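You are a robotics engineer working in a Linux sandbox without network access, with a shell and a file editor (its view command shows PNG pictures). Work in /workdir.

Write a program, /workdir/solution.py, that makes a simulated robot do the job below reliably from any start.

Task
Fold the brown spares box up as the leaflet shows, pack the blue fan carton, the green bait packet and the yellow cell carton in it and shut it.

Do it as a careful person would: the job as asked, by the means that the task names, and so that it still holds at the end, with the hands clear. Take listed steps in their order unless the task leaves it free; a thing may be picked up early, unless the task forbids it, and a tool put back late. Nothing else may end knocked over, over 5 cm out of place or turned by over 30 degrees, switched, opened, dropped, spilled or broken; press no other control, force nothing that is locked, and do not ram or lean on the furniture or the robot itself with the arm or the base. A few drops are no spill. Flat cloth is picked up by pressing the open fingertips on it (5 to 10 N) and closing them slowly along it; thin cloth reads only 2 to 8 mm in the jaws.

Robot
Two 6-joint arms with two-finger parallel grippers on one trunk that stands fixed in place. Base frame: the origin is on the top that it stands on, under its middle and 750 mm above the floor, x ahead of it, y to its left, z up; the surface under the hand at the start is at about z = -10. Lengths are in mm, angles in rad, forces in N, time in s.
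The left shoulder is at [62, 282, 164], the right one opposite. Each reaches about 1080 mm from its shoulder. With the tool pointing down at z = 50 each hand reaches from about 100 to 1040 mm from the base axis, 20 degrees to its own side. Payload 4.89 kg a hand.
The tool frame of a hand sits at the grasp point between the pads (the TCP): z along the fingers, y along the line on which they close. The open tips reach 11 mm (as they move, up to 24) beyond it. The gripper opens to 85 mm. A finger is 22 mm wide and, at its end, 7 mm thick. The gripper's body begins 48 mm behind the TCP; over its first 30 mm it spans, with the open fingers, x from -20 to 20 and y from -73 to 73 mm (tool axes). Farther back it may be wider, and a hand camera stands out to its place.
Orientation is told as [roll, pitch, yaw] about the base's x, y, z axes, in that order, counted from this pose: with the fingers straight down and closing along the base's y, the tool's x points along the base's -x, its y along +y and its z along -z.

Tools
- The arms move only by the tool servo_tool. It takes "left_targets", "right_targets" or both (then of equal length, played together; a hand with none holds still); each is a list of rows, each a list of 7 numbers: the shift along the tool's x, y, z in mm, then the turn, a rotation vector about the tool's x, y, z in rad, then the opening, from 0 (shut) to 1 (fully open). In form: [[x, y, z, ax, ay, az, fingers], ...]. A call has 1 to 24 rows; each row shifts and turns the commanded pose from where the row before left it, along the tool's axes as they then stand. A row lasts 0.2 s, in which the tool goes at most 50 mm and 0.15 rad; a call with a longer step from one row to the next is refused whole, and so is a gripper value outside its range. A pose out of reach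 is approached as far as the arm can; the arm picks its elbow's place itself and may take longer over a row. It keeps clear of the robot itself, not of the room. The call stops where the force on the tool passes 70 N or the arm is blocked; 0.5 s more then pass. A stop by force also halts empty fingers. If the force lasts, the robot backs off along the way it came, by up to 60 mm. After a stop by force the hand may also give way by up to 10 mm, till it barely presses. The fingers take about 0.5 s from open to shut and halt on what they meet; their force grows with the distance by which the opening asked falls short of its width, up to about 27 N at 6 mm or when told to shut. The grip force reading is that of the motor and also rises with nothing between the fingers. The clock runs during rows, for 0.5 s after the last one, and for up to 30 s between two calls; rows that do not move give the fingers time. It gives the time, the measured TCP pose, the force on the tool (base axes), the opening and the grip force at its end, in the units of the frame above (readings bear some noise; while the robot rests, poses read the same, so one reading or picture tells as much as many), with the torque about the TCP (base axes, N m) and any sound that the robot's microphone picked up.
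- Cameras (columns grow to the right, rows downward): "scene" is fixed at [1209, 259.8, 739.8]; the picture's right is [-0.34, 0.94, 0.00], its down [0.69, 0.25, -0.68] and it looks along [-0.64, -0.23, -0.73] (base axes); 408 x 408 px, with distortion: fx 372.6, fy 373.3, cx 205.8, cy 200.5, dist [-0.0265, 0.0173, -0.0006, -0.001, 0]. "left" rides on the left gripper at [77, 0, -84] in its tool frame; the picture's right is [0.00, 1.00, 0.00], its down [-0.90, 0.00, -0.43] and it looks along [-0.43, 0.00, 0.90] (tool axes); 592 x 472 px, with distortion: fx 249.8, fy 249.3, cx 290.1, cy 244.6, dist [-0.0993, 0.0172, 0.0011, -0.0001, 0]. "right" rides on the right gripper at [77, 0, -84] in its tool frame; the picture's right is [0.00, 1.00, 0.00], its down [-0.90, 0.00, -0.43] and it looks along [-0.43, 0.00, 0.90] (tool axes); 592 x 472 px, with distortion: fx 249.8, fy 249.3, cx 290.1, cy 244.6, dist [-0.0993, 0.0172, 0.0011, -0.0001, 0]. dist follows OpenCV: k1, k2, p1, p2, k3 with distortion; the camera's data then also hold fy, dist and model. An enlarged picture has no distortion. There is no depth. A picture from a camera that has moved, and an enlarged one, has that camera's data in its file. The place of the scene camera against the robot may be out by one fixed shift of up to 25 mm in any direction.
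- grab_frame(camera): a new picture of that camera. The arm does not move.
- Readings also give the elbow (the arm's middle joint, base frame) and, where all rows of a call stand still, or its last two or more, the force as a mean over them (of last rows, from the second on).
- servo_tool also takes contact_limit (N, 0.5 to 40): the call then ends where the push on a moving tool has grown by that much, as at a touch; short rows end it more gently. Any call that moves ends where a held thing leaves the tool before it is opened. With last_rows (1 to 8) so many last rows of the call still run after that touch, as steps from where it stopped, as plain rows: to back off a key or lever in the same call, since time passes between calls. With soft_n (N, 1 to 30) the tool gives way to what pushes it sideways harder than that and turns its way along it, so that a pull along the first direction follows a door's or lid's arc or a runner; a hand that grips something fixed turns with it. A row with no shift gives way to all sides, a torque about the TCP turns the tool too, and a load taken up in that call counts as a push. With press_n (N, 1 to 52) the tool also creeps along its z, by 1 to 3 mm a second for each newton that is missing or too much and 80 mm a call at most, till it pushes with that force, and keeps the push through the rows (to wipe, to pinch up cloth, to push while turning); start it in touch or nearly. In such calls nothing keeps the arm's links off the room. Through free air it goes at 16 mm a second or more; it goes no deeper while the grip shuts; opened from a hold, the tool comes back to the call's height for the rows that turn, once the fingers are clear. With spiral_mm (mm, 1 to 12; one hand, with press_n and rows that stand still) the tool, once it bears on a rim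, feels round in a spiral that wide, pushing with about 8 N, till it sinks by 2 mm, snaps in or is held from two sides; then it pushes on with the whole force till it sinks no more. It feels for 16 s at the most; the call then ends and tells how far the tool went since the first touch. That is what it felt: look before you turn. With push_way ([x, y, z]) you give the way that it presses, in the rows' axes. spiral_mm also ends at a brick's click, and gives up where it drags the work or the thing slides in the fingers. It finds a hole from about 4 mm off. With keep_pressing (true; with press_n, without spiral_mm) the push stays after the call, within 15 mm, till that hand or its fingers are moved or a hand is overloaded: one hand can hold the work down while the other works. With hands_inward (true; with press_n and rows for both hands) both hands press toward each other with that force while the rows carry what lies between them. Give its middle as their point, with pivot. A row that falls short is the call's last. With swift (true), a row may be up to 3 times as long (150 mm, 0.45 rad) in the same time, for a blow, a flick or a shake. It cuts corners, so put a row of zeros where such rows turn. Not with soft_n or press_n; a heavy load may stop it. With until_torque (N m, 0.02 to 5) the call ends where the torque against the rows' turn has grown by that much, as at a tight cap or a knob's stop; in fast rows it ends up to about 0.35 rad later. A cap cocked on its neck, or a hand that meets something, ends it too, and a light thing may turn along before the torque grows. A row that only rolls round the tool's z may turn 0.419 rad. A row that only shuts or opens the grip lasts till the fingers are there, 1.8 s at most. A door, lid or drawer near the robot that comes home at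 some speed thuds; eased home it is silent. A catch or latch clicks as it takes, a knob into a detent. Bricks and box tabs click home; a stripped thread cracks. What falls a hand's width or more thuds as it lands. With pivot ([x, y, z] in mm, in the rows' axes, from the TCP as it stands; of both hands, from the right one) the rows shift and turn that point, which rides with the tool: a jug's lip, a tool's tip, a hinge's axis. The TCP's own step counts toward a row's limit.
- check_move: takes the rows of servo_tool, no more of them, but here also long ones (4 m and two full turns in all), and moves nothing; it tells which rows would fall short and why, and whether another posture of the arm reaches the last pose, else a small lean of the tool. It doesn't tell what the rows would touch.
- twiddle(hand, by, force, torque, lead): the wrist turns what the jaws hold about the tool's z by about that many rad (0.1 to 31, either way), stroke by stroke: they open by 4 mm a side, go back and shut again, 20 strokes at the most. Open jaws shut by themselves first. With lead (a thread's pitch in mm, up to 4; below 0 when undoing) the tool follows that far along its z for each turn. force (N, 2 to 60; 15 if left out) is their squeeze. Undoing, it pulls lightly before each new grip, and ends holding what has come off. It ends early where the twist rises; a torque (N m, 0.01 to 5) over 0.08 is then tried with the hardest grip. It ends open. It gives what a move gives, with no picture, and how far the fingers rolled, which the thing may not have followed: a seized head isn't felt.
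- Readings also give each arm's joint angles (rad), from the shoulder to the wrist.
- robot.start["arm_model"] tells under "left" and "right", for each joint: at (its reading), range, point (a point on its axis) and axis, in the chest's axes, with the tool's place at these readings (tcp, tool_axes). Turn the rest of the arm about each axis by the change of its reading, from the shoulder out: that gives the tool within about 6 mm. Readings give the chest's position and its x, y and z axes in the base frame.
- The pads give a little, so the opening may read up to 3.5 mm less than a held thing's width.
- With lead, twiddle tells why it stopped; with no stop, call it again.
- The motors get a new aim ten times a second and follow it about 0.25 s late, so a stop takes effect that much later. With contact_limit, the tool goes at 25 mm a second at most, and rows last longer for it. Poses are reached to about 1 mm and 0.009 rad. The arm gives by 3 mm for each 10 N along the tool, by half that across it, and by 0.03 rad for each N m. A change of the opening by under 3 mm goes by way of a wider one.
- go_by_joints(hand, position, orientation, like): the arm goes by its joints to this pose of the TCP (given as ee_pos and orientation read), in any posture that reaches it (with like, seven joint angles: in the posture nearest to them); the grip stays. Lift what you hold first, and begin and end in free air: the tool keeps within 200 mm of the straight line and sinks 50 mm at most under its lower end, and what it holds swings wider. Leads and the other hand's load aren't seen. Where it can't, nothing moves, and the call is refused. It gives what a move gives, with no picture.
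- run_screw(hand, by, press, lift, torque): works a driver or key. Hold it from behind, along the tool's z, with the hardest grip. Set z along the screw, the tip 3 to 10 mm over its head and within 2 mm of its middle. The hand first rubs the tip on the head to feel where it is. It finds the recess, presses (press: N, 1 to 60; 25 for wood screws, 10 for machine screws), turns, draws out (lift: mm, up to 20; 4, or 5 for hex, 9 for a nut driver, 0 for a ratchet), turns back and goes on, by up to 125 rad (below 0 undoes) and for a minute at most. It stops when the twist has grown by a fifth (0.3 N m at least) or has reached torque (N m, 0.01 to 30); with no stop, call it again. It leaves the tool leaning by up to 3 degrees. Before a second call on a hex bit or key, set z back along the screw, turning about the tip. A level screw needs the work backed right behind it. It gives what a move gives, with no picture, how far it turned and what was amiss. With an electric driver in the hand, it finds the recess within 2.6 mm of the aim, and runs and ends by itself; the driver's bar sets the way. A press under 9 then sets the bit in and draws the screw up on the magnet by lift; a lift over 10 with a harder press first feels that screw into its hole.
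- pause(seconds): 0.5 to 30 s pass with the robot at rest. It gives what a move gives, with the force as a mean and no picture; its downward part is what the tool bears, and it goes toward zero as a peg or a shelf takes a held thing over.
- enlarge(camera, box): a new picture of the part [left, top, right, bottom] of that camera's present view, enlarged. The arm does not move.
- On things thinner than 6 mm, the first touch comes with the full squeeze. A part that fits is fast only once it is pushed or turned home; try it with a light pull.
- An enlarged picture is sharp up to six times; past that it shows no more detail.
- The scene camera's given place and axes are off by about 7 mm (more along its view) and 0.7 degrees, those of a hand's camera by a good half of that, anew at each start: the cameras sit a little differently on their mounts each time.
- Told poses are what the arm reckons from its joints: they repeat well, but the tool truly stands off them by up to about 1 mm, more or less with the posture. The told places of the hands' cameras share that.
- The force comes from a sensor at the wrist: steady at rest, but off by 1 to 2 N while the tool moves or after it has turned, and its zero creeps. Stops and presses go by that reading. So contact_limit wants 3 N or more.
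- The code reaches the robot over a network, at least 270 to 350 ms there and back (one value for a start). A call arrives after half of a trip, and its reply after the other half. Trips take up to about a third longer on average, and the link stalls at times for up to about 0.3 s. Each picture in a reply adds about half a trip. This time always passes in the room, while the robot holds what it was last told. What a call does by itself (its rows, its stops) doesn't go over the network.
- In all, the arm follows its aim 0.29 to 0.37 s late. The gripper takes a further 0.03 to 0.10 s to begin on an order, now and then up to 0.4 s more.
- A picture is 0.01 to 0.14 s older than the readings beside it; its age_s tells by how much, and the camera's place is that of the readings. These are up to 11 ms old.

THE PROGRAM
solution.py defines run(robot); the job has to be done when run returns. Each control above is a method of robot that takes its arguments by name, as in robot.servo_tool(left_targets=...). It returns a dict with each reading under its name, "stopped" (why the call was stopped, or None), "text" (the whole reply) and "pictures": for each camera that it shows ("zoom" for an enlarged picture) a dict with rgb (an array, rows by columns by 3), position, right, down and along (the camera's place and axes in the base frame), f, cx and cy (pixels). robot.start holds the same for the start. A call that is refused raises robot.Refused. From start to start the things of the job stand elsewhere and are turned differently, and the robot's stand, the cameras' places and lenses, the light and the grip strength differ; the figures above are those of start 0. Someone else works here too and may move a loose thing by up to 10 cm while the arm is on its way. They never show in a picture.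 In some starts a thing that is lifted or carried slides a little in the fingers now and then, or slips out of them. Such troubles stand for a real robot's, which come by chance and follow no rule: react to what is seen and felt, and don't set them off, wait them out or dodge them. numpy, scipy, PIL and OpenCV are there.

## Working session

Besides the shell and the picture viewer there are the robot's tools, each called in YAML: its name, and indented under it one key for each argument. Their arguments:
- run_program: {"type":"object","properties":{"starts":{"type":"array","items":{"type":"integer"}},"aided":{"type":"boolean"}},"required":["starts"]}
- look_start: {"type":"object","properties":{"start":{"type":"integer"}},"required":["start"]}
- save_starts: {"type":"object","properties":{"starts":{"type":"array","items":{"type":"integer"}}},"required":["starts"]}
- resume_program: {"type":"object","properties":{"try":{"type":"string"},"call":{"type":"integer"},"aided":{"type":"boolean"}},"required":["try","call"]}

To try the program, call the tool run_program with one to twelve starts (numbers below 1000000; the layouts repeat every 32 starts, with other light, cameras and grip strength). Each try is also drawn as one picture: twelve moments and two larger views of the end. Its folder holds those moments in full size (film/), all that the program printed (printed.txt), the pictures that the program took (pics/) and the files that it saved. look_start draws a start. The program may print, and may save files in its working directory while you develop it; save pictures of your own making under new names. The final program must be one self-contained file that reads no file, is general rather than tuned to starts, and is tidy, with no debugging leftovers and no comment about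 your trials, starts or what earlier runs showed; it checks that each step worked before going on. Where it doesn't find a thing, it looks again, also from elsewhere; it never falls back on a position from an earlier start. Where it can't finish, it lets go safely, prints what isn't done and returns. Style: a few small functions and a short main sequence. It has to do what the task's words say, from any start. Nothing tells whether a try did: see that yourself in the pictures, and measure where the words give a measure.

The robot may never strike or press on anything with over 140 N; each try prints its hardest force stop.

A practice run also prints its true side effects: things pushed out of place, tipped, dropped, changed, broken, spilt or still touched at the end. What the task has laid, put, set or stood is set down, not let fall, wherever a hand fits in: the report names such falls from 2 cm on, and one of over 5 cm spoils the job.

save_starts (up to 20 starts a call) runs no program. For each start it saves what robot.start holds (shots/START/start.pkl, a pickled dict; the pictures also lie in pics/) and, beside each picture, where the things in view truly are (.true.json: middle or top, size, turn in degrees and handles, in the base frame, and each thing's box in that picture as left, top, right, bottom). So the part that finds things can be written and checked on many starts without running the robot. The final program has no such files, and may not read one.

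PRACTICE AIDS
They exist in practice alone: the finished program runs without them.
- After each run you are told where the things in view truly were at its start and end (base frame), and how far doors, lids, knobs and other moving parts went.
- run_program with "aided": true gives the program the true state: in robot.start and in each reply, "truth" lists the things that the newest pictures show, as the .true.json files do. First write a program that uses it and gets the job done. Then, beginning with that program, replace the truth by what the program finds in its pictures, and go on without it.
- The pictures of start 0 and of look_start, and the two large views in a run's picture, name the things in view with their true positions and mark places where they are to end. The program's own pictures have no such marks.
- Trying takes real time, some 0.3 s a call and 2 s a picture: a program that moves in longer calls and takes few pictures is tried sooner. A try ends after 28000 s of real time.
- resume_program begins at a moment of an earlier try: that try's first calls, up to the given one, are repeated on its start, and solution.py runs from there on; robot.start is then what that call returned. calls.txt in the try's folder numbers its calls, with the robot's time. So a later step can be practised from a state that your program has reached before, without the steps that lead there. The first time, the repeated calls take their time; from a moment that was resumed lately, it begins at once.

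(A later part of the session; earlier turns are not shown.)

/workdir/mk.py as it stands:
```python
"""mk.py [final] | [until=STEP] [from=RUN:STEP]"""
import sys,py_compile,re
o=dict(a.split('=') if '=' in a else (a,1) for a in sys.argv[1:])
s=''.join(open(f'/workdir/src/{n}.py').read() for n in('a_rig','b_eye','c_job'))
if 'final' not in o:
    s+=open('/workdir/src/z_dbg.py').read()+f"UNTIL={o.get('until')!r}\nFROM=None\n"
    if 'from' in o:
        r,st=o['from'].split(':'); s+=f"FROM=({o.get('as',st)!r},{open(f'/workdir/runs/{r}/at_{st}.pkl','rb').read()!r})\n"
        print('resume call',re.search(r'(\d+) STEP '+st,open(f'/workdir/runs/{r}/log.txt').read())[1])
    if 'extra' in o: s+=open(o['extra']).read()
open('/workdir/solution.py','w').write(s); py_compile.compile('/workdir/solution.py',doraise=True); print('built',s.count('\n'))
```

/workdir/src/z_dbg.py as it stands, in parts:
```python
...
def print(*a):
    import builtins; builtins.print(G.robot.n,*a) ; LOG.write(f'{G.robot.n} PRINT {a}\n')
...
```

save_starts:
  starts: [1060,1061,1062,1063,1064,1065,1066,1067,1068,1069,1070,1071,1072,1073,1074,1075,1076,1077,1078,1079]

```text
shots/1060: start.pkl, pics/000_scene.true.json, pics/000_right.true.json, pics/000_left.true.json
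start 1061: the simulator could not run this start; take another
shots/1062: start.pkl, pics/000_scene.true.json, pics/000_right.true.json, pics/000_left.true.json
shots/1063: start.pkl, pics/000_scene.true.json, pics/000_right.true.json, pics/000_left.true.json
shots/1064: start.pkl, pics/000_scene.true.json, pics/000_right.true.json, pics/000_left.true.json
shots/1065: start.pkl, pics/000_scene.true.json, pics/000_right.true.json, pics/000_left.true.json
shots/1066: start.pkl, pics/000_scene.true.json, pics/000_right.true.json, pics/000_left.true.json
shots/1067: start.pkl, pics/000_scene.true.json, pics/000_right.true.json, pics/000_left.true.json
shots/1068: start.pkl, pics/000_scene.true.json, pics/000_right.true.json, pics/000_left.true.json
shots/1069: start.pkl, pics/000_scene.true.json, pics/000_right.true.json, pics/000_left.true.json
shots/1070: start.pkl, pics/000_scene.true.json, pics/000_right.true.json, pics/000_left.true.json
shots/1071: start.pkl, pics/000_scene.true.json, pics/000_right.true.json, pics/000_left.true.json
shots/1072: start.pkl, pics/000_scene.true.json, pics/000_right.true.json, pics/000_left.true.json
shots/1073: start.pkl, pics/000_scene.true.json, pics/000_right.true.json, pics/000_left.true.json
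shots/1074: start.pkl, pics/000_scene.true.json, pics/000_right.true.json, pics/000_left.true.json
shots/1075: start.pkl, pics/000_scene.true.json, pics/000_right.true.json, pics/000_left.true.json
shots/1076: start.pkl, pics/000_scene.true.json, pics/000_right.true.json, pics/000_left.true.json
shots/1077: start.pkl, pics/000_scene.true.json, pics/000_right.true.json, pics/000_left.true.json
shots/1078: start.pkl, pics/000_scene.true.json, pics/000_right.true.json, pics/000_left.true.json
shots/1079: start.pkl, pics/000_scene.true.json, pics/000_right.true.json, pics/000_left.true.json
```

save_starts:
  starts: [1080,1081,1082,1083,1084,1085,1086,1087,1088,1089,1090,1091,1092,1093,1094,1095,1096,1097,1098,110]

```text
shots/1080: start.pkl, pics/000_scene.true.json, pics/000_right.true.json, pics/000_left.true.json
shots/1081: start.pkl, pics/000_scene.true.json, pics/000_right.true.json, pics/000_left.true.json
shots/1082: start.pkl, pics/000_scene.true.json, pics/000_right.true.json, pics/000_left.true.json
shots/1083: start.pkl, pics/000_scene.true.json, pics/000_right.true.json, pics/000_left.true.json
shots/1084: start.pkl, pics/000_scene.true.json, pics/000_right.true.json, pics/000_left.true.json
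shots/1085: start.pkl, pics/000_scene.true.json, pics/000_right.true.json, pics/000_left.true.json
shots/1086: start.pkl, pics/000_scene.true.json, pics/000_right.true.json, pics/000_left.true.json
shots/1087: start.pkl, pics/000_scene.true.json, pics/000_right.true.json, pics/000_left.true.json
shots/1088: start.pkl, pics/000_scene.true.json, pics/000_right.true.json, pics/000_left.true.json
shots/1089: start.pkl, pics/000_scene.true.json, pics/000_right.true.json, pics/000_left.true.json
shots/1090: start.pkl, pics/000_scene.true.json, pics/000_right.true.json, pics/000_left.true.json
shots/1091: start.pkl, pics/000_scene.true.json, pics/000_right.true.json, pics/000_left.true.json
shots/1092: start.pkl, pics/000_scene.true.json, pics/000_right.true.json, pics/000_left.true.json
shots/1093: start.pkl, pics/000_scene.true.json, pics/000_right.true.json, pics/000_left.true.json
shots/1094: start.pkl, pics/000_scene.true.json, pics/000_right.true.json, pics/000_left.true.json
shots/1095: start.pkl, pics/000_scene.true.json, pics/000_right.true.json, pics/000_left.true.json
shots/1096: start.pkl, pics/000_scene.true.json, pics/000_right.true.json, pics/000_left.true.json
shots/1097: start.pkl, pics/000_scene.true.json, pics/000_right.true.json, pics/000_left.true.json
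shots/1098: start.pkl, pics/000_scene.true.json, pics/000_right.true.json, pics/000_left.true.json
shots/110: start.pkl, pics/000_scene.true.json, pics/000_right.true.json, pics/000_left.true.json
```

```bash
cd /workdir && cat > t27.py <<'E'
import glob,cv2,numpy as np
K=[d.split('/')[1] for d in glob.glob('shots/*/start.pkl')]
for c in('left','right'):
    R=[]
    for k in K:
        im=cv2.imread(f'shots/{k}/pics/000_{c}.png'); g=im[...,1].astype('f4'); top=im[:300].reshape(-1,3).astype(float)
        hp=g-cv2.GaussianBlur(g,(0,0),1.5); s=cv2.GaussianBlur(g,(0,0),.7); s2=cv2.GaussianBlur(g,(0,0),2.5)
        gr=lambda a:np.percentile(np.hypot(*np.gradient(a[290:])),99)
        m=np.log(top.mean(0)); R.append([np.median(g[:300]),(top.max(1)>250).mean(),np.median(abs(hp[:300]))/np.median(g[:300])*100,gr(s)/gr(s2),m[2]-m[0],2*m[1]-m[0]-m[2]])
    R=np.array(R)
    for i,n in enumerate('bright clip noise sharp warm green'.split()):
        o=np.argsort(R[:,i]); f=lambda js:' '.join(f'{K[j]}:{R[j,i]:.3g}' for j in js)
        print(c,n,'low',f(o[:4]),'| med %.3g'%np.median(R[:,i]),'| high',f(o[::-1][:4]),'|',f([K.index('110')]))
E
python t27.py
```

```text
left bright low 1092:78 1085:113 1077:118 1091:119 | med 156 | high 1090:202 1005:198 23:197 1033:196 | 110:189
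left clip low 1096:0 3:0 1095:0 1085:0 | med 0.000166 | high 1089:0.22 1036:0.213 1005:0.167 110:0.155 | 110:0.155
left noise low 45:0.406 26:0.425 1032:0.435 1055:0.439 | med 0.652 | high 1042:1.29 9:1.19 1049:1.19 1058:1.15 | 110:0.976
left sharp low 1035:1.86 1014:1.86 1072:1.88 1042:1.92 | med 2.27 | high 1079:2.6 1047:2.59 1037:2.59 1083:2.59 | 110:2.41
left warm low 1057:0.13 1067:0.183 1062:0.187 110:0.188 | med 0.32 | high 1042:0.502 2:0.45 1079:0.446 1092:0.442 | 110:0.188
left green low 10:0.0251 1062:0.0333 1020:0.0333 1037:0.0369 | med 0.0996 | high 1040:0.172 1091:0.168 15:0.163 1041:0.157 | 110:0.101
right bright low 1068:114 1031:118 1092:120 8:120 | med 147 | high 1035:193 1074:192 22:187 26:182 | 110:134
right clip low 1009:0 1095:0 1040:0 1083:0 | med 5.07e-05 | high 1035:0.18 22:0.121 26:0.0877 1074:0.0805 | 110:0
right noise low 29:0.4 1025:0.407 1081:0.422 1002:0.451 | med 0.684 | high 30:1.56 1044:1.33 1012:1.29 1054:1.27 | 110:0.688
right sharp low 23:1.81 1003:1.84 1030:1.86 1097:1.86 | med 2.29 | high 1092:2.91 1089:2.82 1050:2.79 1077:2.78 | 110:2.29
right warm low 1037:0.166 1065:0.205 4:0.223 1060:0.225 | med 0.353 | high 11:0.567 1004:0.56 1021:0.545 27:0.51 | 110:0.386
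right green low 10:0.00793 1037:0.0104 1028:0.0123 1035:0.024 | med 0.0839 | high 1086:0.142 1078:0.141 1010:0.14 25:0.138 | 110:0.0507
```

```bash
cd /workdir && python mk.py && mkdir -p old/v66 && cp src/*.py old/v66/
```

```text
built 992
```

run_program:
  starts: [1092,1089,1036,1005,1035,1042,1057,1037,1044,1003,1091,1074]
  aided: true

```text
start 1092: the program ran to its end; ended at 1051 s after 344 calls; force stops 0; side effects: none; picture: runs/071_start1092/film.png
truly, at the start (base frame, mm): brown spares box middle [792.0, 39.0, -8.0], turned 38.0 degrees; blue fan carton middle [444.0, 2.0, 11.0], turned 86.0 degrees; brown spares box inside top [791.0, 41.0, -7.0], turned 38.0 degrees; green bait packet middle [359.0, 4.0, 11.0], turned 89.0 degrees; yellow cell carton middle [274.0, 5.0, 12.0], turned 92.0 degrees; box leaflet middle [646.0, -302.0, 123.0], turned 162.0 degrees; brown spares box left front ear middle [764.0, -93.0, -8.0], turned to -0.0 degrees (shut 90.0, open 0.0); brown spares box left side middle [710.0, -25.0, -8.0], turned to -0.0 degrees (shut 90.0, open 0.0); brown spares box left lid wing middle [617.0, 113.0, -8.0], turned to 0.0 degrees (shut 90.0, open 0.0); brown spares box lid flap middle [646.0, 227.0, -8.0], turned to 0.0 degrees (shut 90.0, open 0.0); brown spares box left back ear middle [659.0, 41.0, -8.0], turned to 0.0 degrees (shut 90.0, open 0.0); brown spares box lid middle [692.0, 168.0, -8.0], turned to -0.0 degrees (shut 90.0, open 0.0); brown spares box back wall middle [741.0, 106.0, -8.0], turned to -0.0 degrees (shut 90.0, open 0.0); narrow parts board middle [359.0, 4.0, -4.0], turned 89.0 degrees; brown spares box right lid wing middle [764.0, 228.0, -8.0], turned to 0.0 degrees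 (shut 90.0, open 0.0); brown spares box front wall middle [844.0, -27.0, -8.0], turned to -0.0 degrees (shut 90.0, open 0.0)
truly, at the end (base frame, mm): brown spares box middle [729.0, 123.0, -8.0], turned -20.0 degrees; blue fan carton middle [693.0, 122.0, 2.0], turned 70.0 degrees; brown spares box inside top [729.0, 125.0, -7.0], turned -20.0 degrees; green bait packet middle [765.0, 141.0, 2.0], turned 70.0 degrees; yellow cell carton middle [756.0, 93.0, 3.0], turned 70.0 degrees; brown spares box back wall middle [751.0, 182.0, 14.0], turned to 87.2 degrees (shut 90.0, open 0.0); brown spares box lid middle [731.0, 130.0, 37.0], turned to 92.4 degrees (shut 90.0, open 0.0); brown spares box right back ear middle [802.0, 158.0, 14.0], turned to 89.3 degrees (shut 90.0, open 0.0); brown spares box left back ear middle [697.0, 198.0, 14.0], turned to 89.4 degrees (shut 90.0, open 0.0); brown spares box left lid wing middle [660.0, 153.0, 21.0], turned to 97.0 degrees (shut 90.0, open 0.0); brown spares box right lid wing middle [801.0, 101.0, 21.0], turned to 96.9 degrees (shut 90.0, open 0.0); brown spares box left side middle [652.0, 152.0, 14.0], turned to 89.7 degrees (shut 90.0, open 0.0); brown spares box right side middle [806.0, 95.0, 14.0], turned to 89.3 degrees (shut 90.0, open 0.0); brown spares box wall top middle [708.0, 68.0, 37.0], turned to 85.8 degrees (shut 90.0, open 0.0); brown spares box lid flap middle [711.0, 76.0, 19.0], turned to 86.9 degrees (shut 90.0, open 0.0); brown spares box inner wall middle [710.0, 72.0, 15.0], turned to 93.4 degrees (shut 90.0, open 0.0)
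truly, parts that move: brown spares box left front ear turns from 90 (shut) to 0 (open) degrees: -0 at the start, -45.8 to 135.5 on the way, 89.6 at the end; brown spares box left side turns from 90 (shut) to 0 (open) degrees: -0 at the start, -0 to 150.8 on the way, 89.7 at the end; brown spares box left lid wing turns from 90 (shut) to 0 (open) degrees: 0 at the start, 0 to 163.9 on the way, 97 at the end; brown spares box lid flap turns from 90 (shut) to 0 (open) degrees: 0 at the start, 0 to 107.8 on the way, 86.9 at the end; brown spares box left back ear turns from 90 (shut) to 0 (open) degrees: 0 at the start, -45.8 to 155.4 on the way, 89.4 at the end; brown spares box lid turns from 90 (shut) to 0 (open) degrees: -0 at the start, -0.6 to 92.5 on the way, 92.4 at the end; brown spares box back wall turns from 90 (shut) to 0 (open) degrees: -0 at the start, -0.5 to 90.6 on the way, 87.2 at the end; brown spares box right lid wing turns from 90 (shut) to 0 (open) degrees: 0 at the start, 0 to 163.9 on the way, 96.9 at the end
344 The box is folded, packed and shut.

start 1089: the program ran to its end; ended at 709 s after 218 calls; force stops 0; side effects: none; picture: runs/071_start1089/film.png
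truly, at the start (base frame, mm): brown spares box middle [773.0, 38.0, -8.0], turned -112.0 degrees; blue fan carton middle [290.0, -6.0, 11.0], turned -65.0 degrees; brown spares box inside top [775.0, 38.0, -7.0], turned -112.0 degrees; green bait packet middle [365.0, 35.0, 11.0], turned -62.0 degrees; yellow cell carton middle [440.0, 75.0, 12.0], turned -58.0 degrees; box leaflet middle [746.0, -364.0, 123.0], turned 160.0 degrees; brown spares box right front ear middle [653.0, -25.0, -8.0], turned to -0.0 degrees (shut 90.0, open 0.0); brown spares box right side middle [734.0, -58.0, -8.0], turned to -0.0 degrees (shut 90.0, open 0.0); brown spares box right back ear middle [811.0, -90.0, -8.0], turned to 0.0 degrees (shut 90.0, open 0.0); brown spares box front wall middle [695.0, 70.0, -8.0], turned to -0.0 degrees (shut 90.0, open 0.0); brown spares box wall top middle [671.0, 80.0, -8.0], turned to -0.0 degrees (shut 90.0, open 0.0); brown spares box inner wall middle [648.0, 90.0, -8.0], turned to 0.0 degrees (shut 90.0, open 0.0); brown spares box left front ear middle [732.0, 167.0, -8.0], turned to -0.0 degrees (shut 90.0, open 0.0); narrow parts board middle [365.0, 35.0, -4.0], turned -62.0 degrees; brown spares box right lid wing middle [891.0, -111.0, -8.0], turned to 0.0 degrees (shut 90.0, open 0.0); brown spares box back wall middle [851.0, 6.0, -8.0], turned to -0.0 degrees (shut 90.0, open 0.0)
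truly, at the end (base frame, mm): brown spares box middle [728.0, 131.0, -8.0], turned -20.0 degrees; blue fan carton middle [290.0, -6.0, 11.0], turned -65.0 degrees; brown spares box inside top [729.0, 132.0, -7.0], turned -20.0 degrees; green bait packet middle [365.0, 35.0, 11.0], turned -62.0 degrees; yellow cell carton middle [440.0, 75.0, 12.0], turned -58.0 degrees; brown spares box left lid wing middle [687.0, 288.0, 68.0], turned to 0.0 degrees (shut 90.0, open 0.0); brown spares box lid flap middle [791.0, 300.0, 121.0], turned to 0.4 degrees (shut 90.0, open 0.0); brown spares box lid middle [774.0, 253.0, 66.0], turned to 0.6 degrees (shut 90.0, open 0.0); brown spares box left back ear middle [696.0, 204.0, 14.0], turned to 91.6 degrees (shut 90.0, open 0.0); brown spares box left side middle [652.0, 159.0, 14.0], turned to 89.8 degrees (shut 90.0, open 0.0); brown spares box back wall middle [755.0, 203.0, 8.0], turned to 46.7 degrees (shut 90.0, open 0.0); narrow parts board middle [365.0, 35.0, -4.0], turned -62.0 degrees; brown spares box right lid wing middle [862.0, 222.0, 68.0], turned to 0.1 degrees (shut 90.0, open 0.0); brown spares box right back ear middle [801.0, 164.0, 14.0], turned to 92.7 degrees (shut 90.0, open 0.0); brown spares box wall top middle [708.0, 76.0, 37.0], turned to 83.1 degrees (shut 90.0, open 0.0); brown spares box inner wall middle [709.0, 79.0, 15.0], turned to 95.9 degrees (shut 90.0, open 0.0)
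truly, parts that move: brown spares box right front ear turns from 90 (shut) to 0 (open) degrees: -0 at the start, -32.5 to 135.6 on the way, 89.6 at the end; brown spares box right side turns from 90 (shut) to 0 (open) degrees: -0 at the start, -0 to 147.7 on the way, 89.7 at the end; brown spares box right back ear turns from 90 (shut) to 0 (open) degrees: 0 at the start, -32.4 to 158.7 on the way, 92.7 at the end; brown spares box front wall turns from 90 (shut) to 0 (open) degrees: -0 at the start, -0.1 to 90.5 on the way, 89.4 at the end; brown spares box wall top turns from 90 (shut) to 0 (open) degrees: -0 at the start, -0 to 98.2 on the way, 83.1 at the end; brown spares box inner wall turns from 90 (shut) to 0 (open) degrees: 0 at the start, 0 to 109 on the way, 95.9 at the end; brown spares box left front ear turns from 90 (shut) to 0 (open) degrees: -0 at the start, -40.8 to 135 on the way, 89.6 at the end; brown spares box right lid wing turns from 90 (shut) to 0 (open) degrees: 0 at the start, 0 to 0.2 on the way, 0.1 at the end
188 Could not set the back ears square and raise the back wall behind them: a move fell short: out of reach.
213 Could not set the back ears square and raise the back wall behind them: a move fell short: out of reach.
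218 Not done: set the back ears square and raise the back wall behind them; tip the box back onto its lid; fold the lid's wings and flap; stand the box up again; pack the three things; shut the lid

start 1036: the program ran to its end; ended at 995 s after 328 calls; force stops 0; side effects: none; picture: runs/071_start1036/film.png
truly, at the start (base frame, mm): brown spares box middle [794.0, 37.0, -8.0], turned 88.0 degrees; blue fan carton middle [313.0, -1.0, 11.0], turned -60.0 degrees; brown spares box inside top [792.0, 37.0, -7.0], turned 88.0 degrees; green bait packet middle [384.0, 46.0, 11.0], turned -57.0 degrees; yellow cell carton middle [456.0, 92.0, 12.0], turned -54.0 degrees; box leaflet middle [840.0, -264.0, 123.0], turned -159.0 degrees; brown spares box right lid wing middle [631.0, 136.0, -8.0], turned to 0.0 degrees (shut 90.0, open 0.0); brown spares box left back ear middle [707.0, -64.0, -8.0], turned to 0.0 degrees (shut 90.0, open 0.0); brown spares box left lid wing middle [625.0, -51.0, -8.0], turned to 0.0 degrees (shut 90.0, open 0.0); brown spares box right back ear middle [714.0, 144.0, -8.0], turned to 0.0 degrees (shut 90.0, open 0.0); brown spares box left side middle [790.0, -67.0, -8.0], turned to -0.0 degrees (shut 90.0, open 0.0); brown spares box right side middle [798.0, 141.0, -8.0], turned to -0.0 degrees (shut 90.0, open 0.0); brown spares box lid flap middle [556.0, 45.0, -8.0], turned to 0.0 degrees (shut 90.0, open 0.0); brown spares box left front ear middle [877.0, -70.0, -8.0], turned to -0.0 degrees (shut 90.0, open 0.0); brown spares box lid middle [631.0, 42.0, -8.0], turned to -0.0 degrees (shut 90.0, open 0.0); brown spares box back wall middle [710.0, 40.0, -8.0], turned to -0.0 degrees (shut 90.0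, open 0.0)
truly, at the end (base frame, mm): brown spares box middle [732.0, 123.0, -8.0], turned -20.0 degrees; blue fan carton middle [697.0, 121.0, 2.0], turned 160.0 degrees; brown spares box inside top [733.0, 125.0, -7.0], turned -20.0 degrees; green bait packet middle [769.0, 141.0, 2.0], turned -110.0 degrees; yellow cell carton middle [761.0, 92.0, 3.0], turned -109.0 degrees; brown spares box back wall middle [754.0, 182.0, 14.0], turned to 87.2 degrees (shut 90.0, open 0.0); brown spares box lid middle [735.0, 130.0, 37.0], turned to 92.4 degrees (shut 90.0, open 0.0); brown spares box right back ear middle [805.0, 159.0, 14.0], turned to 89.4 degrees (shut 90.0, open 0.0); brown spares box left back ear middle [699.0, 197.0, 14.0], turned to 89.4 degrees (shut 90.0, open 0.0); brown spares box right lid wing middle [804.0, 102.0, 21.0], turned to 96.4 degrees (shut 90.0, open 0.0); brown spares box left lid wing middle [663.0, 153.0, 21.0], turned to 97.6 degrees (shut 90.0, open 0.0); brown spares box right side middle [809.0, 95.0, 14.0], turned to 89.9 degrees (shut 90.0, open 0.0); brown spares box left side middle [656.0, 151.0, 14.0], turned to 90.0 degrees (shut 90.0, open 0.0); brown spares box wall top middle [712.0, 68.0, 37.0], turned to 86.8 degrees (shut 90.0, open 0.0); brown spares box lid flap middle [715.0, 76.0, 19.0], turned to 86.9 degrees (shut 90.0, open 0.0); brown spares box inner wall middle [714.0, 72.0, 15.0], turned to 92.4 degrees (shut 90.0, open 0.0)
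truly, parts that move: brown spares box right lid wing turns from 90 (shut) to 0 (open) degrees: 0 at the start, 0 to 162.9 on the way, 96.4 at the end; brown spares box left back ear turns from 90 (shut) to 0 (open) degrees: 0 at the start, -45.5 to 156.4 on the way, 89.4 at the end; brown spares box left lid wing turns from 90 (shut) to 0 (open) degrees: 0 at the start, 0 to 165 on the way, 97.6 at the end; brown spares box right back ear turns from 90 (shut) to 0 (open) degrees: 0 at the start, -41.9 to 157.2 on the way, 89.4 at the end; brown spares box left side turns from 90 (shut) to 0 (open) degrees: -0 at the start, -0 to 150.8 on the way, 90 at the end; brown spares box right side turns from 90 (shut) to 0 (open) degrees: -0 at the start, -0 to 149.9 on the way, 89.9 at the end; brown spares box lid flap turns from 90 (shut) to 0 (open) degrees: 0 at the start, 0 to 108.4 on the way, 86.9 at the end; brown spares box left front ear turns from 90 (shut) to 0 (open) degrees: -0 at the start, -45.5 to 136.1 on the way, 89.6 at the end
328 The box is folded, packed and shut.

start 1005: the program ran to its end; ended at 1028 s after 326 calls; force stops 0; side effects: none; picture: runs/071_start1005/film.png
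truly, at the start (base frame, mm): brown spares box middle [740.0, 63.0, -8.0], turned -81.0 degrees; blue fan carton middle [395.0, -109.0, 11.0], turned -108.0 degrees; brown spares box inside top [741.0, 63.0, -7.0], turned -81.0 degrees; green bait packet middle [477.0, -130.0, 11.0], turned -104.0 degrees; yellow cell carton middle [560.0, -151.0, 12.0], turned -101.0 degrees; box leaflet middle [695.0, -344.0, 123.0], turned 177.0 degrees; narrow parts board middle [477.0, -130.0, -4.0], turned -104.0 degrees; brown spares box left front ear middle [637.0, 152.0, -8.0], turned to -0.0 degrees (shut 90.0, open 0.0); brown spares box inner wall middle [606.0, 41.0, -8.0], turned to 0.0 degrees (shut 90.0, open 0.0); brown spares box wall top middle [631.0, 45.0, -8.0], turned to -0.0 degrees (shut 90.0, open 0.0); brown spares box front wall middle [657.0, 50.0, -8.0], turned to -0.0 degrees (shut 90.0, open 0.0); brown spares box left side middle [723.0, 166.0, -8.0], turned to -0.0 degrees (shut 90.0, open 0.0); brown spares box right front ear middle [671.0, -54.0, -8.0], turned to -0.0 degrees (shut 90.0, open 0.0); brown spares box left back ear middle [806.0, 179.0, -8.0], turned to 0.0 degrees (shut 90.0, open 0.0); brown spares box right side middle [756.0, -40.0, -8.0], turned to -0.0 degrees (shut 90.0, open 0.0); brown spares box back wall middle [823.0, 77.0, -8.0], turned to -0.0 degrees (shut 90.0, open 0.0)
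truly, at the end (base frame, mm): brown spares box middle [730.0, 124.0, -8.0], turned -20.0 degrees; blue fan carton middle [694.0, 122.0, 2.0], turned 160.0 degrees; brown spares box inside top [730.0, 126.0, -7.0], turned -20.0 degrees; green bait packet middle [764.0, 142.0, 2.0], turned -110.0 degrees; yellow cell carton middle [758.0, 93.0, 3.0], turned -113.0 degrees; brown spares box back wall middle [751.0, 183.0, 14.0], turned to 87.2 degrees (shut 90.0, open 0.0); brown spares box lid middle [732.0, 131.0, 37.0], turned to 92.3 degrees (shut 90.0, open 0.0); brown spares box left back ear middle [697.0, 199.0, 14.0], turned to 89.4 degrees (shut 90.0, open 0.0); brown spares box right back ear middle [803.0, 160.0, 14.0], turned to 89.4 degrees (shut 90.0, open 0.0); brown spares box left lid wing middle [661.0, 154.0, 21.0], turned to 98.1 degrees (shut 90.0, open 0.0); brown spares box right lid wing middle [802.0, 103.0, 21.0], turned to 97.0 degrees (shut 90.0, open 0.0); brown spares box left side middle [653.0, 152.0, 14.0], turned to 89.7 degrees (shut 90.0, open 0.0); brown spares box right side middle [807.0, 96.0, 14.0], turned to 89.6 degrees (shut 90.0, open 0.0); brown spares box wall top middle [710.0, 69.0, 37.0], turned to 84.0 degrees (shut 90.0, open 0.0); brown spares box lid flap middle [712.0, 77.0, 19.0], turned to 86.5 degrees (shut 90.0, open 0.0); brown spares box inner wall middle [711.0, 73.0, 15.0], turned to 95.6 degrees (shut 90.0, open 0.0)
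truly, parts that move: brown spares box left front ear turns from 90 (shut) to 0 (open) degrees: -0 at the start, -45.3 to 134.4 on the way, 89.6 at the end; brown spares box inner wall turns from 90 (shut) to 0 (open) degrees: 0 at the start, -1.4 to 108.9 on the way, 95.6 at the end; brown spares box wall top turns from 90 (shut) to 0 (open) degrees: -0 at the start, -0 to 97.9 on the way, 84 at the end; brown spares box front wall turns from 90 (shut) to 0 (open) degrees: -0 at the start, -0.1 to 90.5 on the way, 89.4 at the end; brown spares box left side turns from 90 (shut) to 0 (open) degrees: -0 at the start, -0 to 150.7 on the way, 89.7 at the end; brown spares box right front ear turns from 90 (shut) to 0 (open) degrees: -0 at the start, -36.4 to 136.7 on the way, 89.6 at the end; brown spares box left back ear turns from 90 (shut) to 0 (open) degrees: 0 at the start, -45.3 to 155 on the way, 89.4 at the end; brown spares box right side turns from 90 (shut) to 0 (open) degrees: -0 at the start, -0 to 148.6 on the way, 89.6 at the end
326 The box is folded, packed and shut.

start 1035: the program ran to its end; ended at 1134 s after 364 calls; force stops 0; side effects: none; picture: runs/071_start1035/film.png
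truly, at the start (base frame, mm): brown spares box middle [738.0, 49.0, -8.0], turned 121.0 degrees; blue fan carton middle [417.0, 53.0, 11.0], turned 160.0 degrees; brown spares box inside top [737.0, 48.0, -7.0], turned 121.0 degrees; green bait packet middle [393.0, -28.0, 11.0], turned 163.0 degrees; yellow cell carton middle [369.0, -110.0, 12.0], turned 167.0 degrees; box leaflet middle [848.0, -272.0, 123.0], turned -162.0 degrees; brown spares box left lid wing middle [643.0, -116.0, -8.0], turned to 0.0 degrees (shut 90.0, open 0.0); brown spares box right back ear middle [613.0, 95.0, -8.0], turned to 0.0 degrees (shut 90.0, open 0.0); brown spares box right lid wing middle [548.0, 45.0, -8.0], turned to 0.0 degrees (shut 90.0, open 0.0); brown spares box right side middle [685.0, 138.0, -8.0], turned to -0.0 degrees (shut 90.0, open 0.0); brown spares box left back ear middle [719.0, -83.0, -8.0], turned to 0.0 degrees (shut 90.0, open 0.0); brown spares box lid flap middle [534.0, -72.0, -8.0], turned to 0.0 degrees (shut 90.0, open 0.0); brown spares box back wall middle [666.0, 6.0, -8.0], turned to -0.0 degrees (shut 90.0, open 0.0); brown spares box lid middle [598.0, -35.0, -8.0], turned to -0.0 degrees (shut 90.0, open 0.0); brown spares box right front ear middle [760.0, 182.0, -8.0], turned to -0.0 degrees (shut 90.0, open 0.0); narrow parts board middle [393.0, -28.0, -4.0], turned 163.0 degrees
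truly, at the end (base frame, mm): brown spares box middle [733.0, 125.0, -8.0], turned -19.0 degrees; blue fan carton middle [695.0, 123.0, 2.0], turned 160.0 degrees; brown spares box inside top [733.0, 126.0, -7.0], turned -19.0 degrees; green bait packet middle [771.0, 143.0, 2.0], turned 70.0 degrees; yellow cell carton middle [762.0, 95.0, 3.0], turned 70.0 degrees; brown spares box back wall middle [754.0, 184.0, 14.0], turned to 87.2 degrees (shut 90.0, open 0.0); brown spares box lid middle [735.0, 131.0, 37.0], turned to 92.4 degrees (shut 90.0, open 0.0); brown spares box left back ear middle [699.0, 198.0, 14.0], turned to 89.4 degrees (shut 90.0, open 0.0); brown spares box right back ear middle [805.0, 161.0, 14.0], turned to 89.3 degrees (shut 90.0, open 0.0); brown spares box left lid wing middle [663.0, 154.0, 21.0], turned to 96.8 degrees (shut 90.0, open 0.0); brown spares box right lid wing middle [805.0, 104.0, 21.0], turned to 96.8 degrees (shut 90.0, open 0.0); brown spares box left side middle [656.0, 152.0, 14.0], turned to 89.8 degrees (shut 90.0, open 0.0); brown spares box right side middle [810.0, 97.0, 14.0], turned to 89.5 degrees (shut 90.0, open 0.0); brown spares box wall top middle [713.0, 69.0, 37.0], turned to 85.6 degrees (shut 90.0, open 0.0); brown spares box lid flap middle [716.0, 77.0, 19.0], turned to 87.0 degrees (shut 90.0, open 0.0); brown spares box inner wall middle [714.0, 73.0, 15.0], turned to 93.6 degrees (shut 90.0, open 0.0)
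truly, parts that move: brown spares box left lid wing turns from 90 (shut) to 0 (open) degrees: 0 at the start, 0 to 163.7 on the way, 96.8 at the end; brown spares box right back ear turns from 90 (shut) to 0 (open) degrees: 0 at the start, -38.8 to 157.3 on the way, 89.3 at the end; brown spares box right lid wing turns from 90 (shut) to 0 (open) degrees: 0 at the start, 0 to 163.7 on the way, 96.8 at the end; brown spares box right side turns from 90 (shut) to 0 (open) degrees: -0 at the start, -0 to 149.1 on the way, 89.5 at the end; brown spares box left back ear turns from 90 (shut) to 0 (open) degrees: 0 at the start, -49.6 to 153 on the way, 89.4 at the end; brown spares box lid flap turns from 90 (shut) to 0 (open) degrees: 0 at the start, 0 to 107.9 on the way, 87 at the end; brown spares box back wall turns from 90 (shut) to 0 (open) degrees: -0 at the start, -0.4 to 90.6 on the way, 87.2 at the end; brown spares box lid turns from 90 (shut) to 0 (open) degrees: -0 at the start, -2.3 to 92.4 on the way, 92.4 at the end
178 Could not set the back ears square and raise the back wall behind them: a move fell short: out of reach.
364 The box is folded, packed and shut.

start 1042: the program ran to its end; ended at 1109 s after 361 calls; force stops 0; side effects: none; picture: runs/071_start1042/film.png
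truly, at the start (base frame, mm): brown spares box middle [798.0, 29.0, -8.0], turned -151.0 degrees; blue fan carton middle [473.0, 50.0, 11.0], turned 168.0 degrees; brown spares box inside top [798.0, 27.0, -7.0], turned -151.0 degrees; green bait packet middle [460.0, -34.0, 11.0], turned 171.0 degrees; yellow cell carton middle [446.0, -118.0, 12.0], turned 174.0 degrees; box leaflet middle [634.0, -366.0, 123.0], turned 179.0 degrees; brown spares box right back ear middle [748.0, -95.0, -8.0], turned to 0.0 degrees (shut 90.0, open 0.0); brown spares box right lid wing middle [798.0, -162.0, -8.0], turned to 0.0 degrees (shut 90.0, open 0.0); brown spares box inner wall middle [731.0, 147.0, -8.0], turned to 0.0 degrees (shut 90.0, open 0.0); brown spares box right front ear middle [664.0, 53.0, -8.0], turned to -0.0 degrees (shut 90.0, open 0.0); brown spares box wall top middle [744.0, 125.0, -8.0], turned to -0.0 degrees (shut 90.0, open 0.0); narrow parts board middle [460.0, -34.0, -4.0], turned 171.0 degrees; brown spares box front wall middle [756.0, 102.0, -8.0], turned to -0.0 degrees (shut 90.0, open 0.0); brown spares box right side middle [707.0, -22.0, -8.0], turned to -0.0 degrees (shut 90.0, open 0.0); brown spares box left front ear middle [846.0, 155.0, -8.0], turned to -0.0 degrees (shut 90.0, open 0.0); brown spares box lid middle [878.0, -113.0, -8.0], turned to -0.0 degrees (shut 90.0, open 0.0)
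truly, at the end (base frame, mm): brown spares box middle [731.0, 126.0, -8.0], turned -20.0 degrees; blue fan carton middle [691.0, 125.0, 2.0], turned 159.0 degrees; brown spares box inside top [731.0, 127.0, -7.0], turned -20.0 degrees; green bait packet middle [767.0, 141.0, 2.0], turned 69.0 degrees; yellow cell carton middle [756.0, 97.0, 3.0], turned 71.0 degrees; brown spares box back wall middle [752.0, 185.0, 14.0], turned to 87.2 degrees (shut 90.0, open 0.0); brown spares box lid middle [733.0, 132.0, 37.0], turned to 92.3 degrees (shut 90.0, open 0.0); brown spares box right back ear middle [803.0, 162.0, 14.0], turned to 89.4 degrees (shut 90.0, open 0.0); brown spares box left back ear middle [697.0, 200.0, 14.0], turned to 89.4 degrees (shut 90.0, open 0.0); brown spares box right lid wing middle [803.0, 105.0, 21.0], turned to 95.9 degrees (shut 90.0, open 0.0); brown spares box left lid wing middle [661.0, 155.0, 21.0], turned to 96.4 degrees (shut 90.0, open 0.0); brown spares box right side middle [807.0, 98.0, 14.0], turned to 89.7 degrees (shut 90.0, open 0.0); brown spares box left side middle [654.0, 153.0, 14.0], turned to 89.6 degrees (shut 90.0, open 0.0); brown spares box wall top middle [711.0, 71.0, 37.0], turned to 84.7 degrees (shut 90.0, open 0.0); narrow parts board middle [460.0, -34.0, -4.0], turned 171.0 degrees; brown spares box lid flap middle [714.0, 78.0, 19.0], turned to 86.8 degrees (shut 90.0, open 0.0)
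truly, parts that move: brown spares box right back ear turns from 90 (shut) to 0 (open) degrees: 0 at the start, -39.1 to 159.2 on the way, 89.4 at the end; brown spares box right lid wing turns from 90 (shut) to 0 (open) degrees: 0 at the start, 0 to 162.6 on the way, 95.9 at the end; brown spares box inner wall turns from 90 (shut) to 0 (open) degrees: 0 at the start, -1.5 to 109.6 on the way, 94.6 at the end; brown spares box right front ear turns from 90 (shut) to 0 (open) degrees: -0 at the start, -39.2 to 134.1 on the way, 89.6 at the end; brown spares box wall top turns from 90 (shut) to 0 (open) degrees: -0 at the start, -0 to 98 on the way, 84.7 at the end; brown spares box front wall turns from 90 (shut) to 0 (open) degrees: -0 at the start, -0.1 to 90.5 on the way, 89.4 at the end; brown spares box right side turns from 90 (shut) to 0 (open) degrees: -0 at the start, -0 to 149.3 on the way, 89.7 at the end; brown spares box left front ear turns from 90 (shut) to 0 (open) degrees: -0 at the start, -34.4 to 134 on the way, 89.6 at the end
361 The box is folded, packed and shut.

start 1057: the program ran to its end; ended at 1061 s after 348 calls; force stops 0; side effects: none; picture: runs/071_start1057/film.png
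truly, at the start (base frame, mm): brown spares box middle [773.0, 38.0, -8.0], turned -112.0 degrees; blue fan carton middle [290.0, -6.0, 11.0], turned -65.0 degrees; brown spares box inside top [775.0, 38.0, -7.0], turned -112.0 degrees; green bait packet middle [365.0, 35.0, 11.0], turned -62.0 degrees; yellow cell carton middle [440.0, 75.0, 12.0], turned -58.0 degrees; brown spares box right front ear middle [653.0, -25.0, -8.0], turned to -0.0 degrees (shut 90.0, open 0.0); box leaflet middle [746.0, -364.0, 123.0], turned 160.0 degrees; brown spares box right side middle [734.0, -58.0, -8.0], turned to -0.0 degrees (shut 90.0, open 0.0); brown spares box inner wall middle [648.0, 90.0, -8.0], turned to 0.0 degrees (shut 90.0, open 0.0); brown spares box wall top middle [671.0, 80.0, -8.0], turned to -0.0 degrees (shut 90.0, open 0.0); brown spares box left front ear middle [732.0, 167.0, -8.0], turned to -0.0 degrees (shut 90.0, open 0.0); narrow parts board middle [365.0, 35.0, -4.0], turned -62.0 degrees; brown spares box front wall middle [695.0, 70.0, -8.0], turned to -0.0 degrees (shut 90.0, open 0.0); brown spares box right back ear middle [811.0, -90.0, -8.0], turned to 0.0 degrees (shut 90.0, open 0.0); brown spares box left side middle [813.0, 135.0, -8.0], turned to -0.0 degrees (shut 90.0, open 0.0); brown spares box back wall middle [851.0, 6.0, -8.0], turned to -0.0 degrees (shut 90.0, open 0.0)
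truly, at the end (base frame, mm): brown spares box middle [732.0, 125.0, -8.0], turned -20.0 degrees; blue fan carton middle [696.0, 123.0, 2.0], turned 160.0 degrees; brown spares box inside top [733.0, 127.0, -7.0], turned -20.0 degrees; green bait packet middle [769.0, 143.0, 2.0], turned -111.0 degrees; yellow cell carton middle [759.0, 94.0, 3.0], turned -110.0 degrees; brown spares box back wall middle [754.0, 184.0, 14.0], turned to 87.2 degrees (shut 90.0, open 0.0); brown spares box lid middle [735.0, 132.0, 37.0], turned to 92.3 degrees (shut 90.0, open 0.0); brown spares box left back ear middle [700.0, 199.0, 14.0], turned to 89.4 degrees (shut 90.0, open 0.0); brown spares box right back ear middle [805.0, 160.0, 14.0], turned to 89.4 degrees (shut 90.0, open 0.0); brown spares box left lid wing middle [663.0, 155.0, 21.0], turned to 97.2 degrees (shut 90.0, open 0.0); brown spares box right lid wing middle [804.0, 103.0, 21.0], turned to 96.5 degrees (shut 90.0, open 0.0); brown spares box left side middle [655.0, 153.0, 14.0], turned to 89.6 degrees (shut 90.0, open 0.0); brown spares box right side middle [809.0, 97.0, 14.0], turned to 89.6 degrees (shut 90.0, open 0.0); brown spares box wall top middle [712.0, 70.0, 37.0], turned to 84.7 degrees (shut 90.0, open 0.0); brown spares box lid flap middle [714.0, 78.0, 19.0], turned to 86.9 degrees (shut 90.0, open 0.0); brown spares box inner wall middle [713.0, 74.0, 15.0], turned to 94.6 degrees (shut 90.0, open 0.0)
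truly, parts that move: brown spares box right front ear turns from 90 (shut) to 0 (open) degrees: -0 at the start, -43.1 to 135.1 on the way, 89.6 at the end; brown spares box right side turns from 90 (shut) to 0 (open) degrees: -0 at the start, -0 to 150.2 on the way, 89.6 at the end; brown spares box inner wall turns from 90 (shut) to 0 (open) degrees: 0 at the start, 0 to 110 on the way, 94.6 at the end; brown spares box wall top turns from 90 (shut) to 0 (open) degrees: -0 at the start, -0 to 97.8 on the way, 84.7 at the end; brown spares box left front ear turns from 90 (shut) to 0 (open) degrees: -0 at the start, -41.9 to 137 on the way, 89.6 at the end; brown spares box front wall turns from 90 (shut) to 0 (open) degrees: -0 at the start, -0.1 to 90.6 on the way, 89.4 at the end; brown spares box right back ear turns from 90 (shut) to 0 (open) degrees: 0 at the start, -43 to 156.7 on the way, 89.4 at the end; brown spares box left side turns from 90 (shut) to 0 (open) degrees: -0 at the start, -0 to 149.9 on the way, 89.6 at the end
348 The box is folded, packed and shut.

start 1037: the program ran to its end; ended at 1026 s after 327 calls; force stops 0; side effects: none; picture: runs/071_start1037/film.png
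truly, at the start (base frame, mm): brown spares box middle [740.0, 63.0, -8.0], turned -81.0 degrees; blue fan carton middle [395.0, -109.0, 11.0], turned -108.0 degrees; brown spares box inside top [741.0, 63.0, -7.0], turned -81.0 degrees; green bait packet middle [477.0, -130.0, 11.0], turned -104.0 degrees; yellow cell carton middle [560.0, -151.0, 12.0], turned -101.0 degrees; box leaflet middle [695.0, -344.0, 123.0], turned 177.0 degrees; brown spares box left front ear middle [637.0, 152.0, -8.0], turned to -0.0 degrees (shut 90.0, open 0.0); brown spares box left side middle [723.0, 166.0, -8.0], turned to -0.0 degrees (shut 90.0, open 0.0); brown spares box left back ear middle [806.0, 179.0, -8.0], turned to 0.0 degrees (shut 90.0, open 0.0); narrow parts board middle [477.0, -130.0, -4.0], turned -104.0 degrees; brown spares box front wall middle [657.0, 49.0, -8.0], turned to -0.0 degrees (shut 90.0, open 0.0); brown spares box wall top middle [631.0, 45.0, -8.0], turned to -0.0 degrees (shut 90.0, open 0.0); brown spares box inner wall middle [606.0, 41.0, -8.0], turned to 0.0 degrees (shut 90.0, open 0.0); brown spares box right front ear middle [671.0, -54.0, -8.0], turned to -0.0 degrees (shut 90.0, open 0.0); brown spares box back wall middle [823.0, 76.0, -8.0], turned to -0.0 degrees (shut 90.0, open 0.0); brown spares box left lid wing middle [889.0, 182.0, -8.0], turned to 0.0 degrees (shut 90.0, open 0.0)
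truly, at the end (base frame, mm): brown spares box middle [730.0, 125.0, -8.0], turned -20.0 degrees; blue fan carton middle [693.0, 121.0, 2.0], turned -112.0 degrees; brown spares box inside top [731.0, 126.0, -7.0], turned -20.0 degrees; green bait packet middle [766.0, 141.0, 2.0], turned -110.0 degrees; yellow cell carton middle [758.0, 94.0, 3.0], turned -110.0 degrees; brown spares box back wall middle [752.0, 183.0, 14.0], turned to 87.2 degrees (shut 90.0, open 0.0); brown spares box lid middle [733.0, 131.0, 37.0], turned to 92.3 degrees (shut 90.0, open 0.0); brown spares box right back ear middle [803.0, 160.0, 14.0], turned to 89.4 degrees (shut 90.0, open 0.0); brown spares box left back ear middle [698.0, 199.0, 14.0], turned to 89.4 degrees (shut 90.0, open 0.0); brown spares box right lid wing middle [803.0, 103.0, 21.0], turned to 96.0 degrees (shut 90.0, open 0.0); brown spares box left lid wing middle [661.0, 155.0, 21.0], turned to 96.7 degrees (shut 90.0, open 0.0); brown spares box right side middle [807.0, 96.0, 14.0], turned to 89.6 degrees (shut 90.0, open 0.0); brown spares box left side middle [654.0, 153.0, 14.0], turned to 89.7 degrees (shut 90.0, open 0.0); brown spares box wall top middle [710.0, 70.0, 37.0], turned to 83.3 degrees (shut 90.0, open 0.0); brown spares box lid flap middle [713.0, 77.0, 20.0], turned to 87.1 degrees (shut 90.0, open 0.0); brown spares box inner wall middle [712.0, 73.0, 15.0], turned to 95.9 degrees (shut 90.0, open 0.0)
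truly, parts that move: brown spares box left front ear turns from 90 (shut) to 0 (open) degrees: -0 at the start, -38 to 137.7 on the way, 89.6 at the end; brown spares box left side turns from 90 (shut) to 0 (open) degrees: -0 at the start, -0 to 148.9 on the way, 89.7 at the end; brown spares box left back ear turns from 90 (shut) to 0 (open) degrees: 0 at the start, -37.9 to 159 on the way, 89.4 at the end; brown spares box front wall turns from 90 (shut) to 0 (open) degrees: -0 at the start, -0.1 to 90.5 on the way, 89.4 at the end; brown spares box wall top turns from 90 (shut) to 0 (open) degrees: -0 at the start, -0 to 98 on the way, 83.3 at the end; brown spares box inner wall turns from 90 (shut) to 0 (open) degrees: 0 at the start, -1.1 to 109.4 on the way, 95.9 at the end; brown spares box right front ear turns from 90 (shut) to 0 (open) degrees: -0 at the start, -28.3 to 134.6 on the way, 89.6 at the end; brown spares box back wall turns from 90 (shut) to 0 (open) degrees: -0 at the start, -0.3 to 90.6 on the way, 87.2 at the end
327 The box is folded, packed and shut.

start 1044: the program ran to its end; ended at 1089 s after 348 calls; force stops 0; side effects: none; picture: runs/071_start1044/film.png
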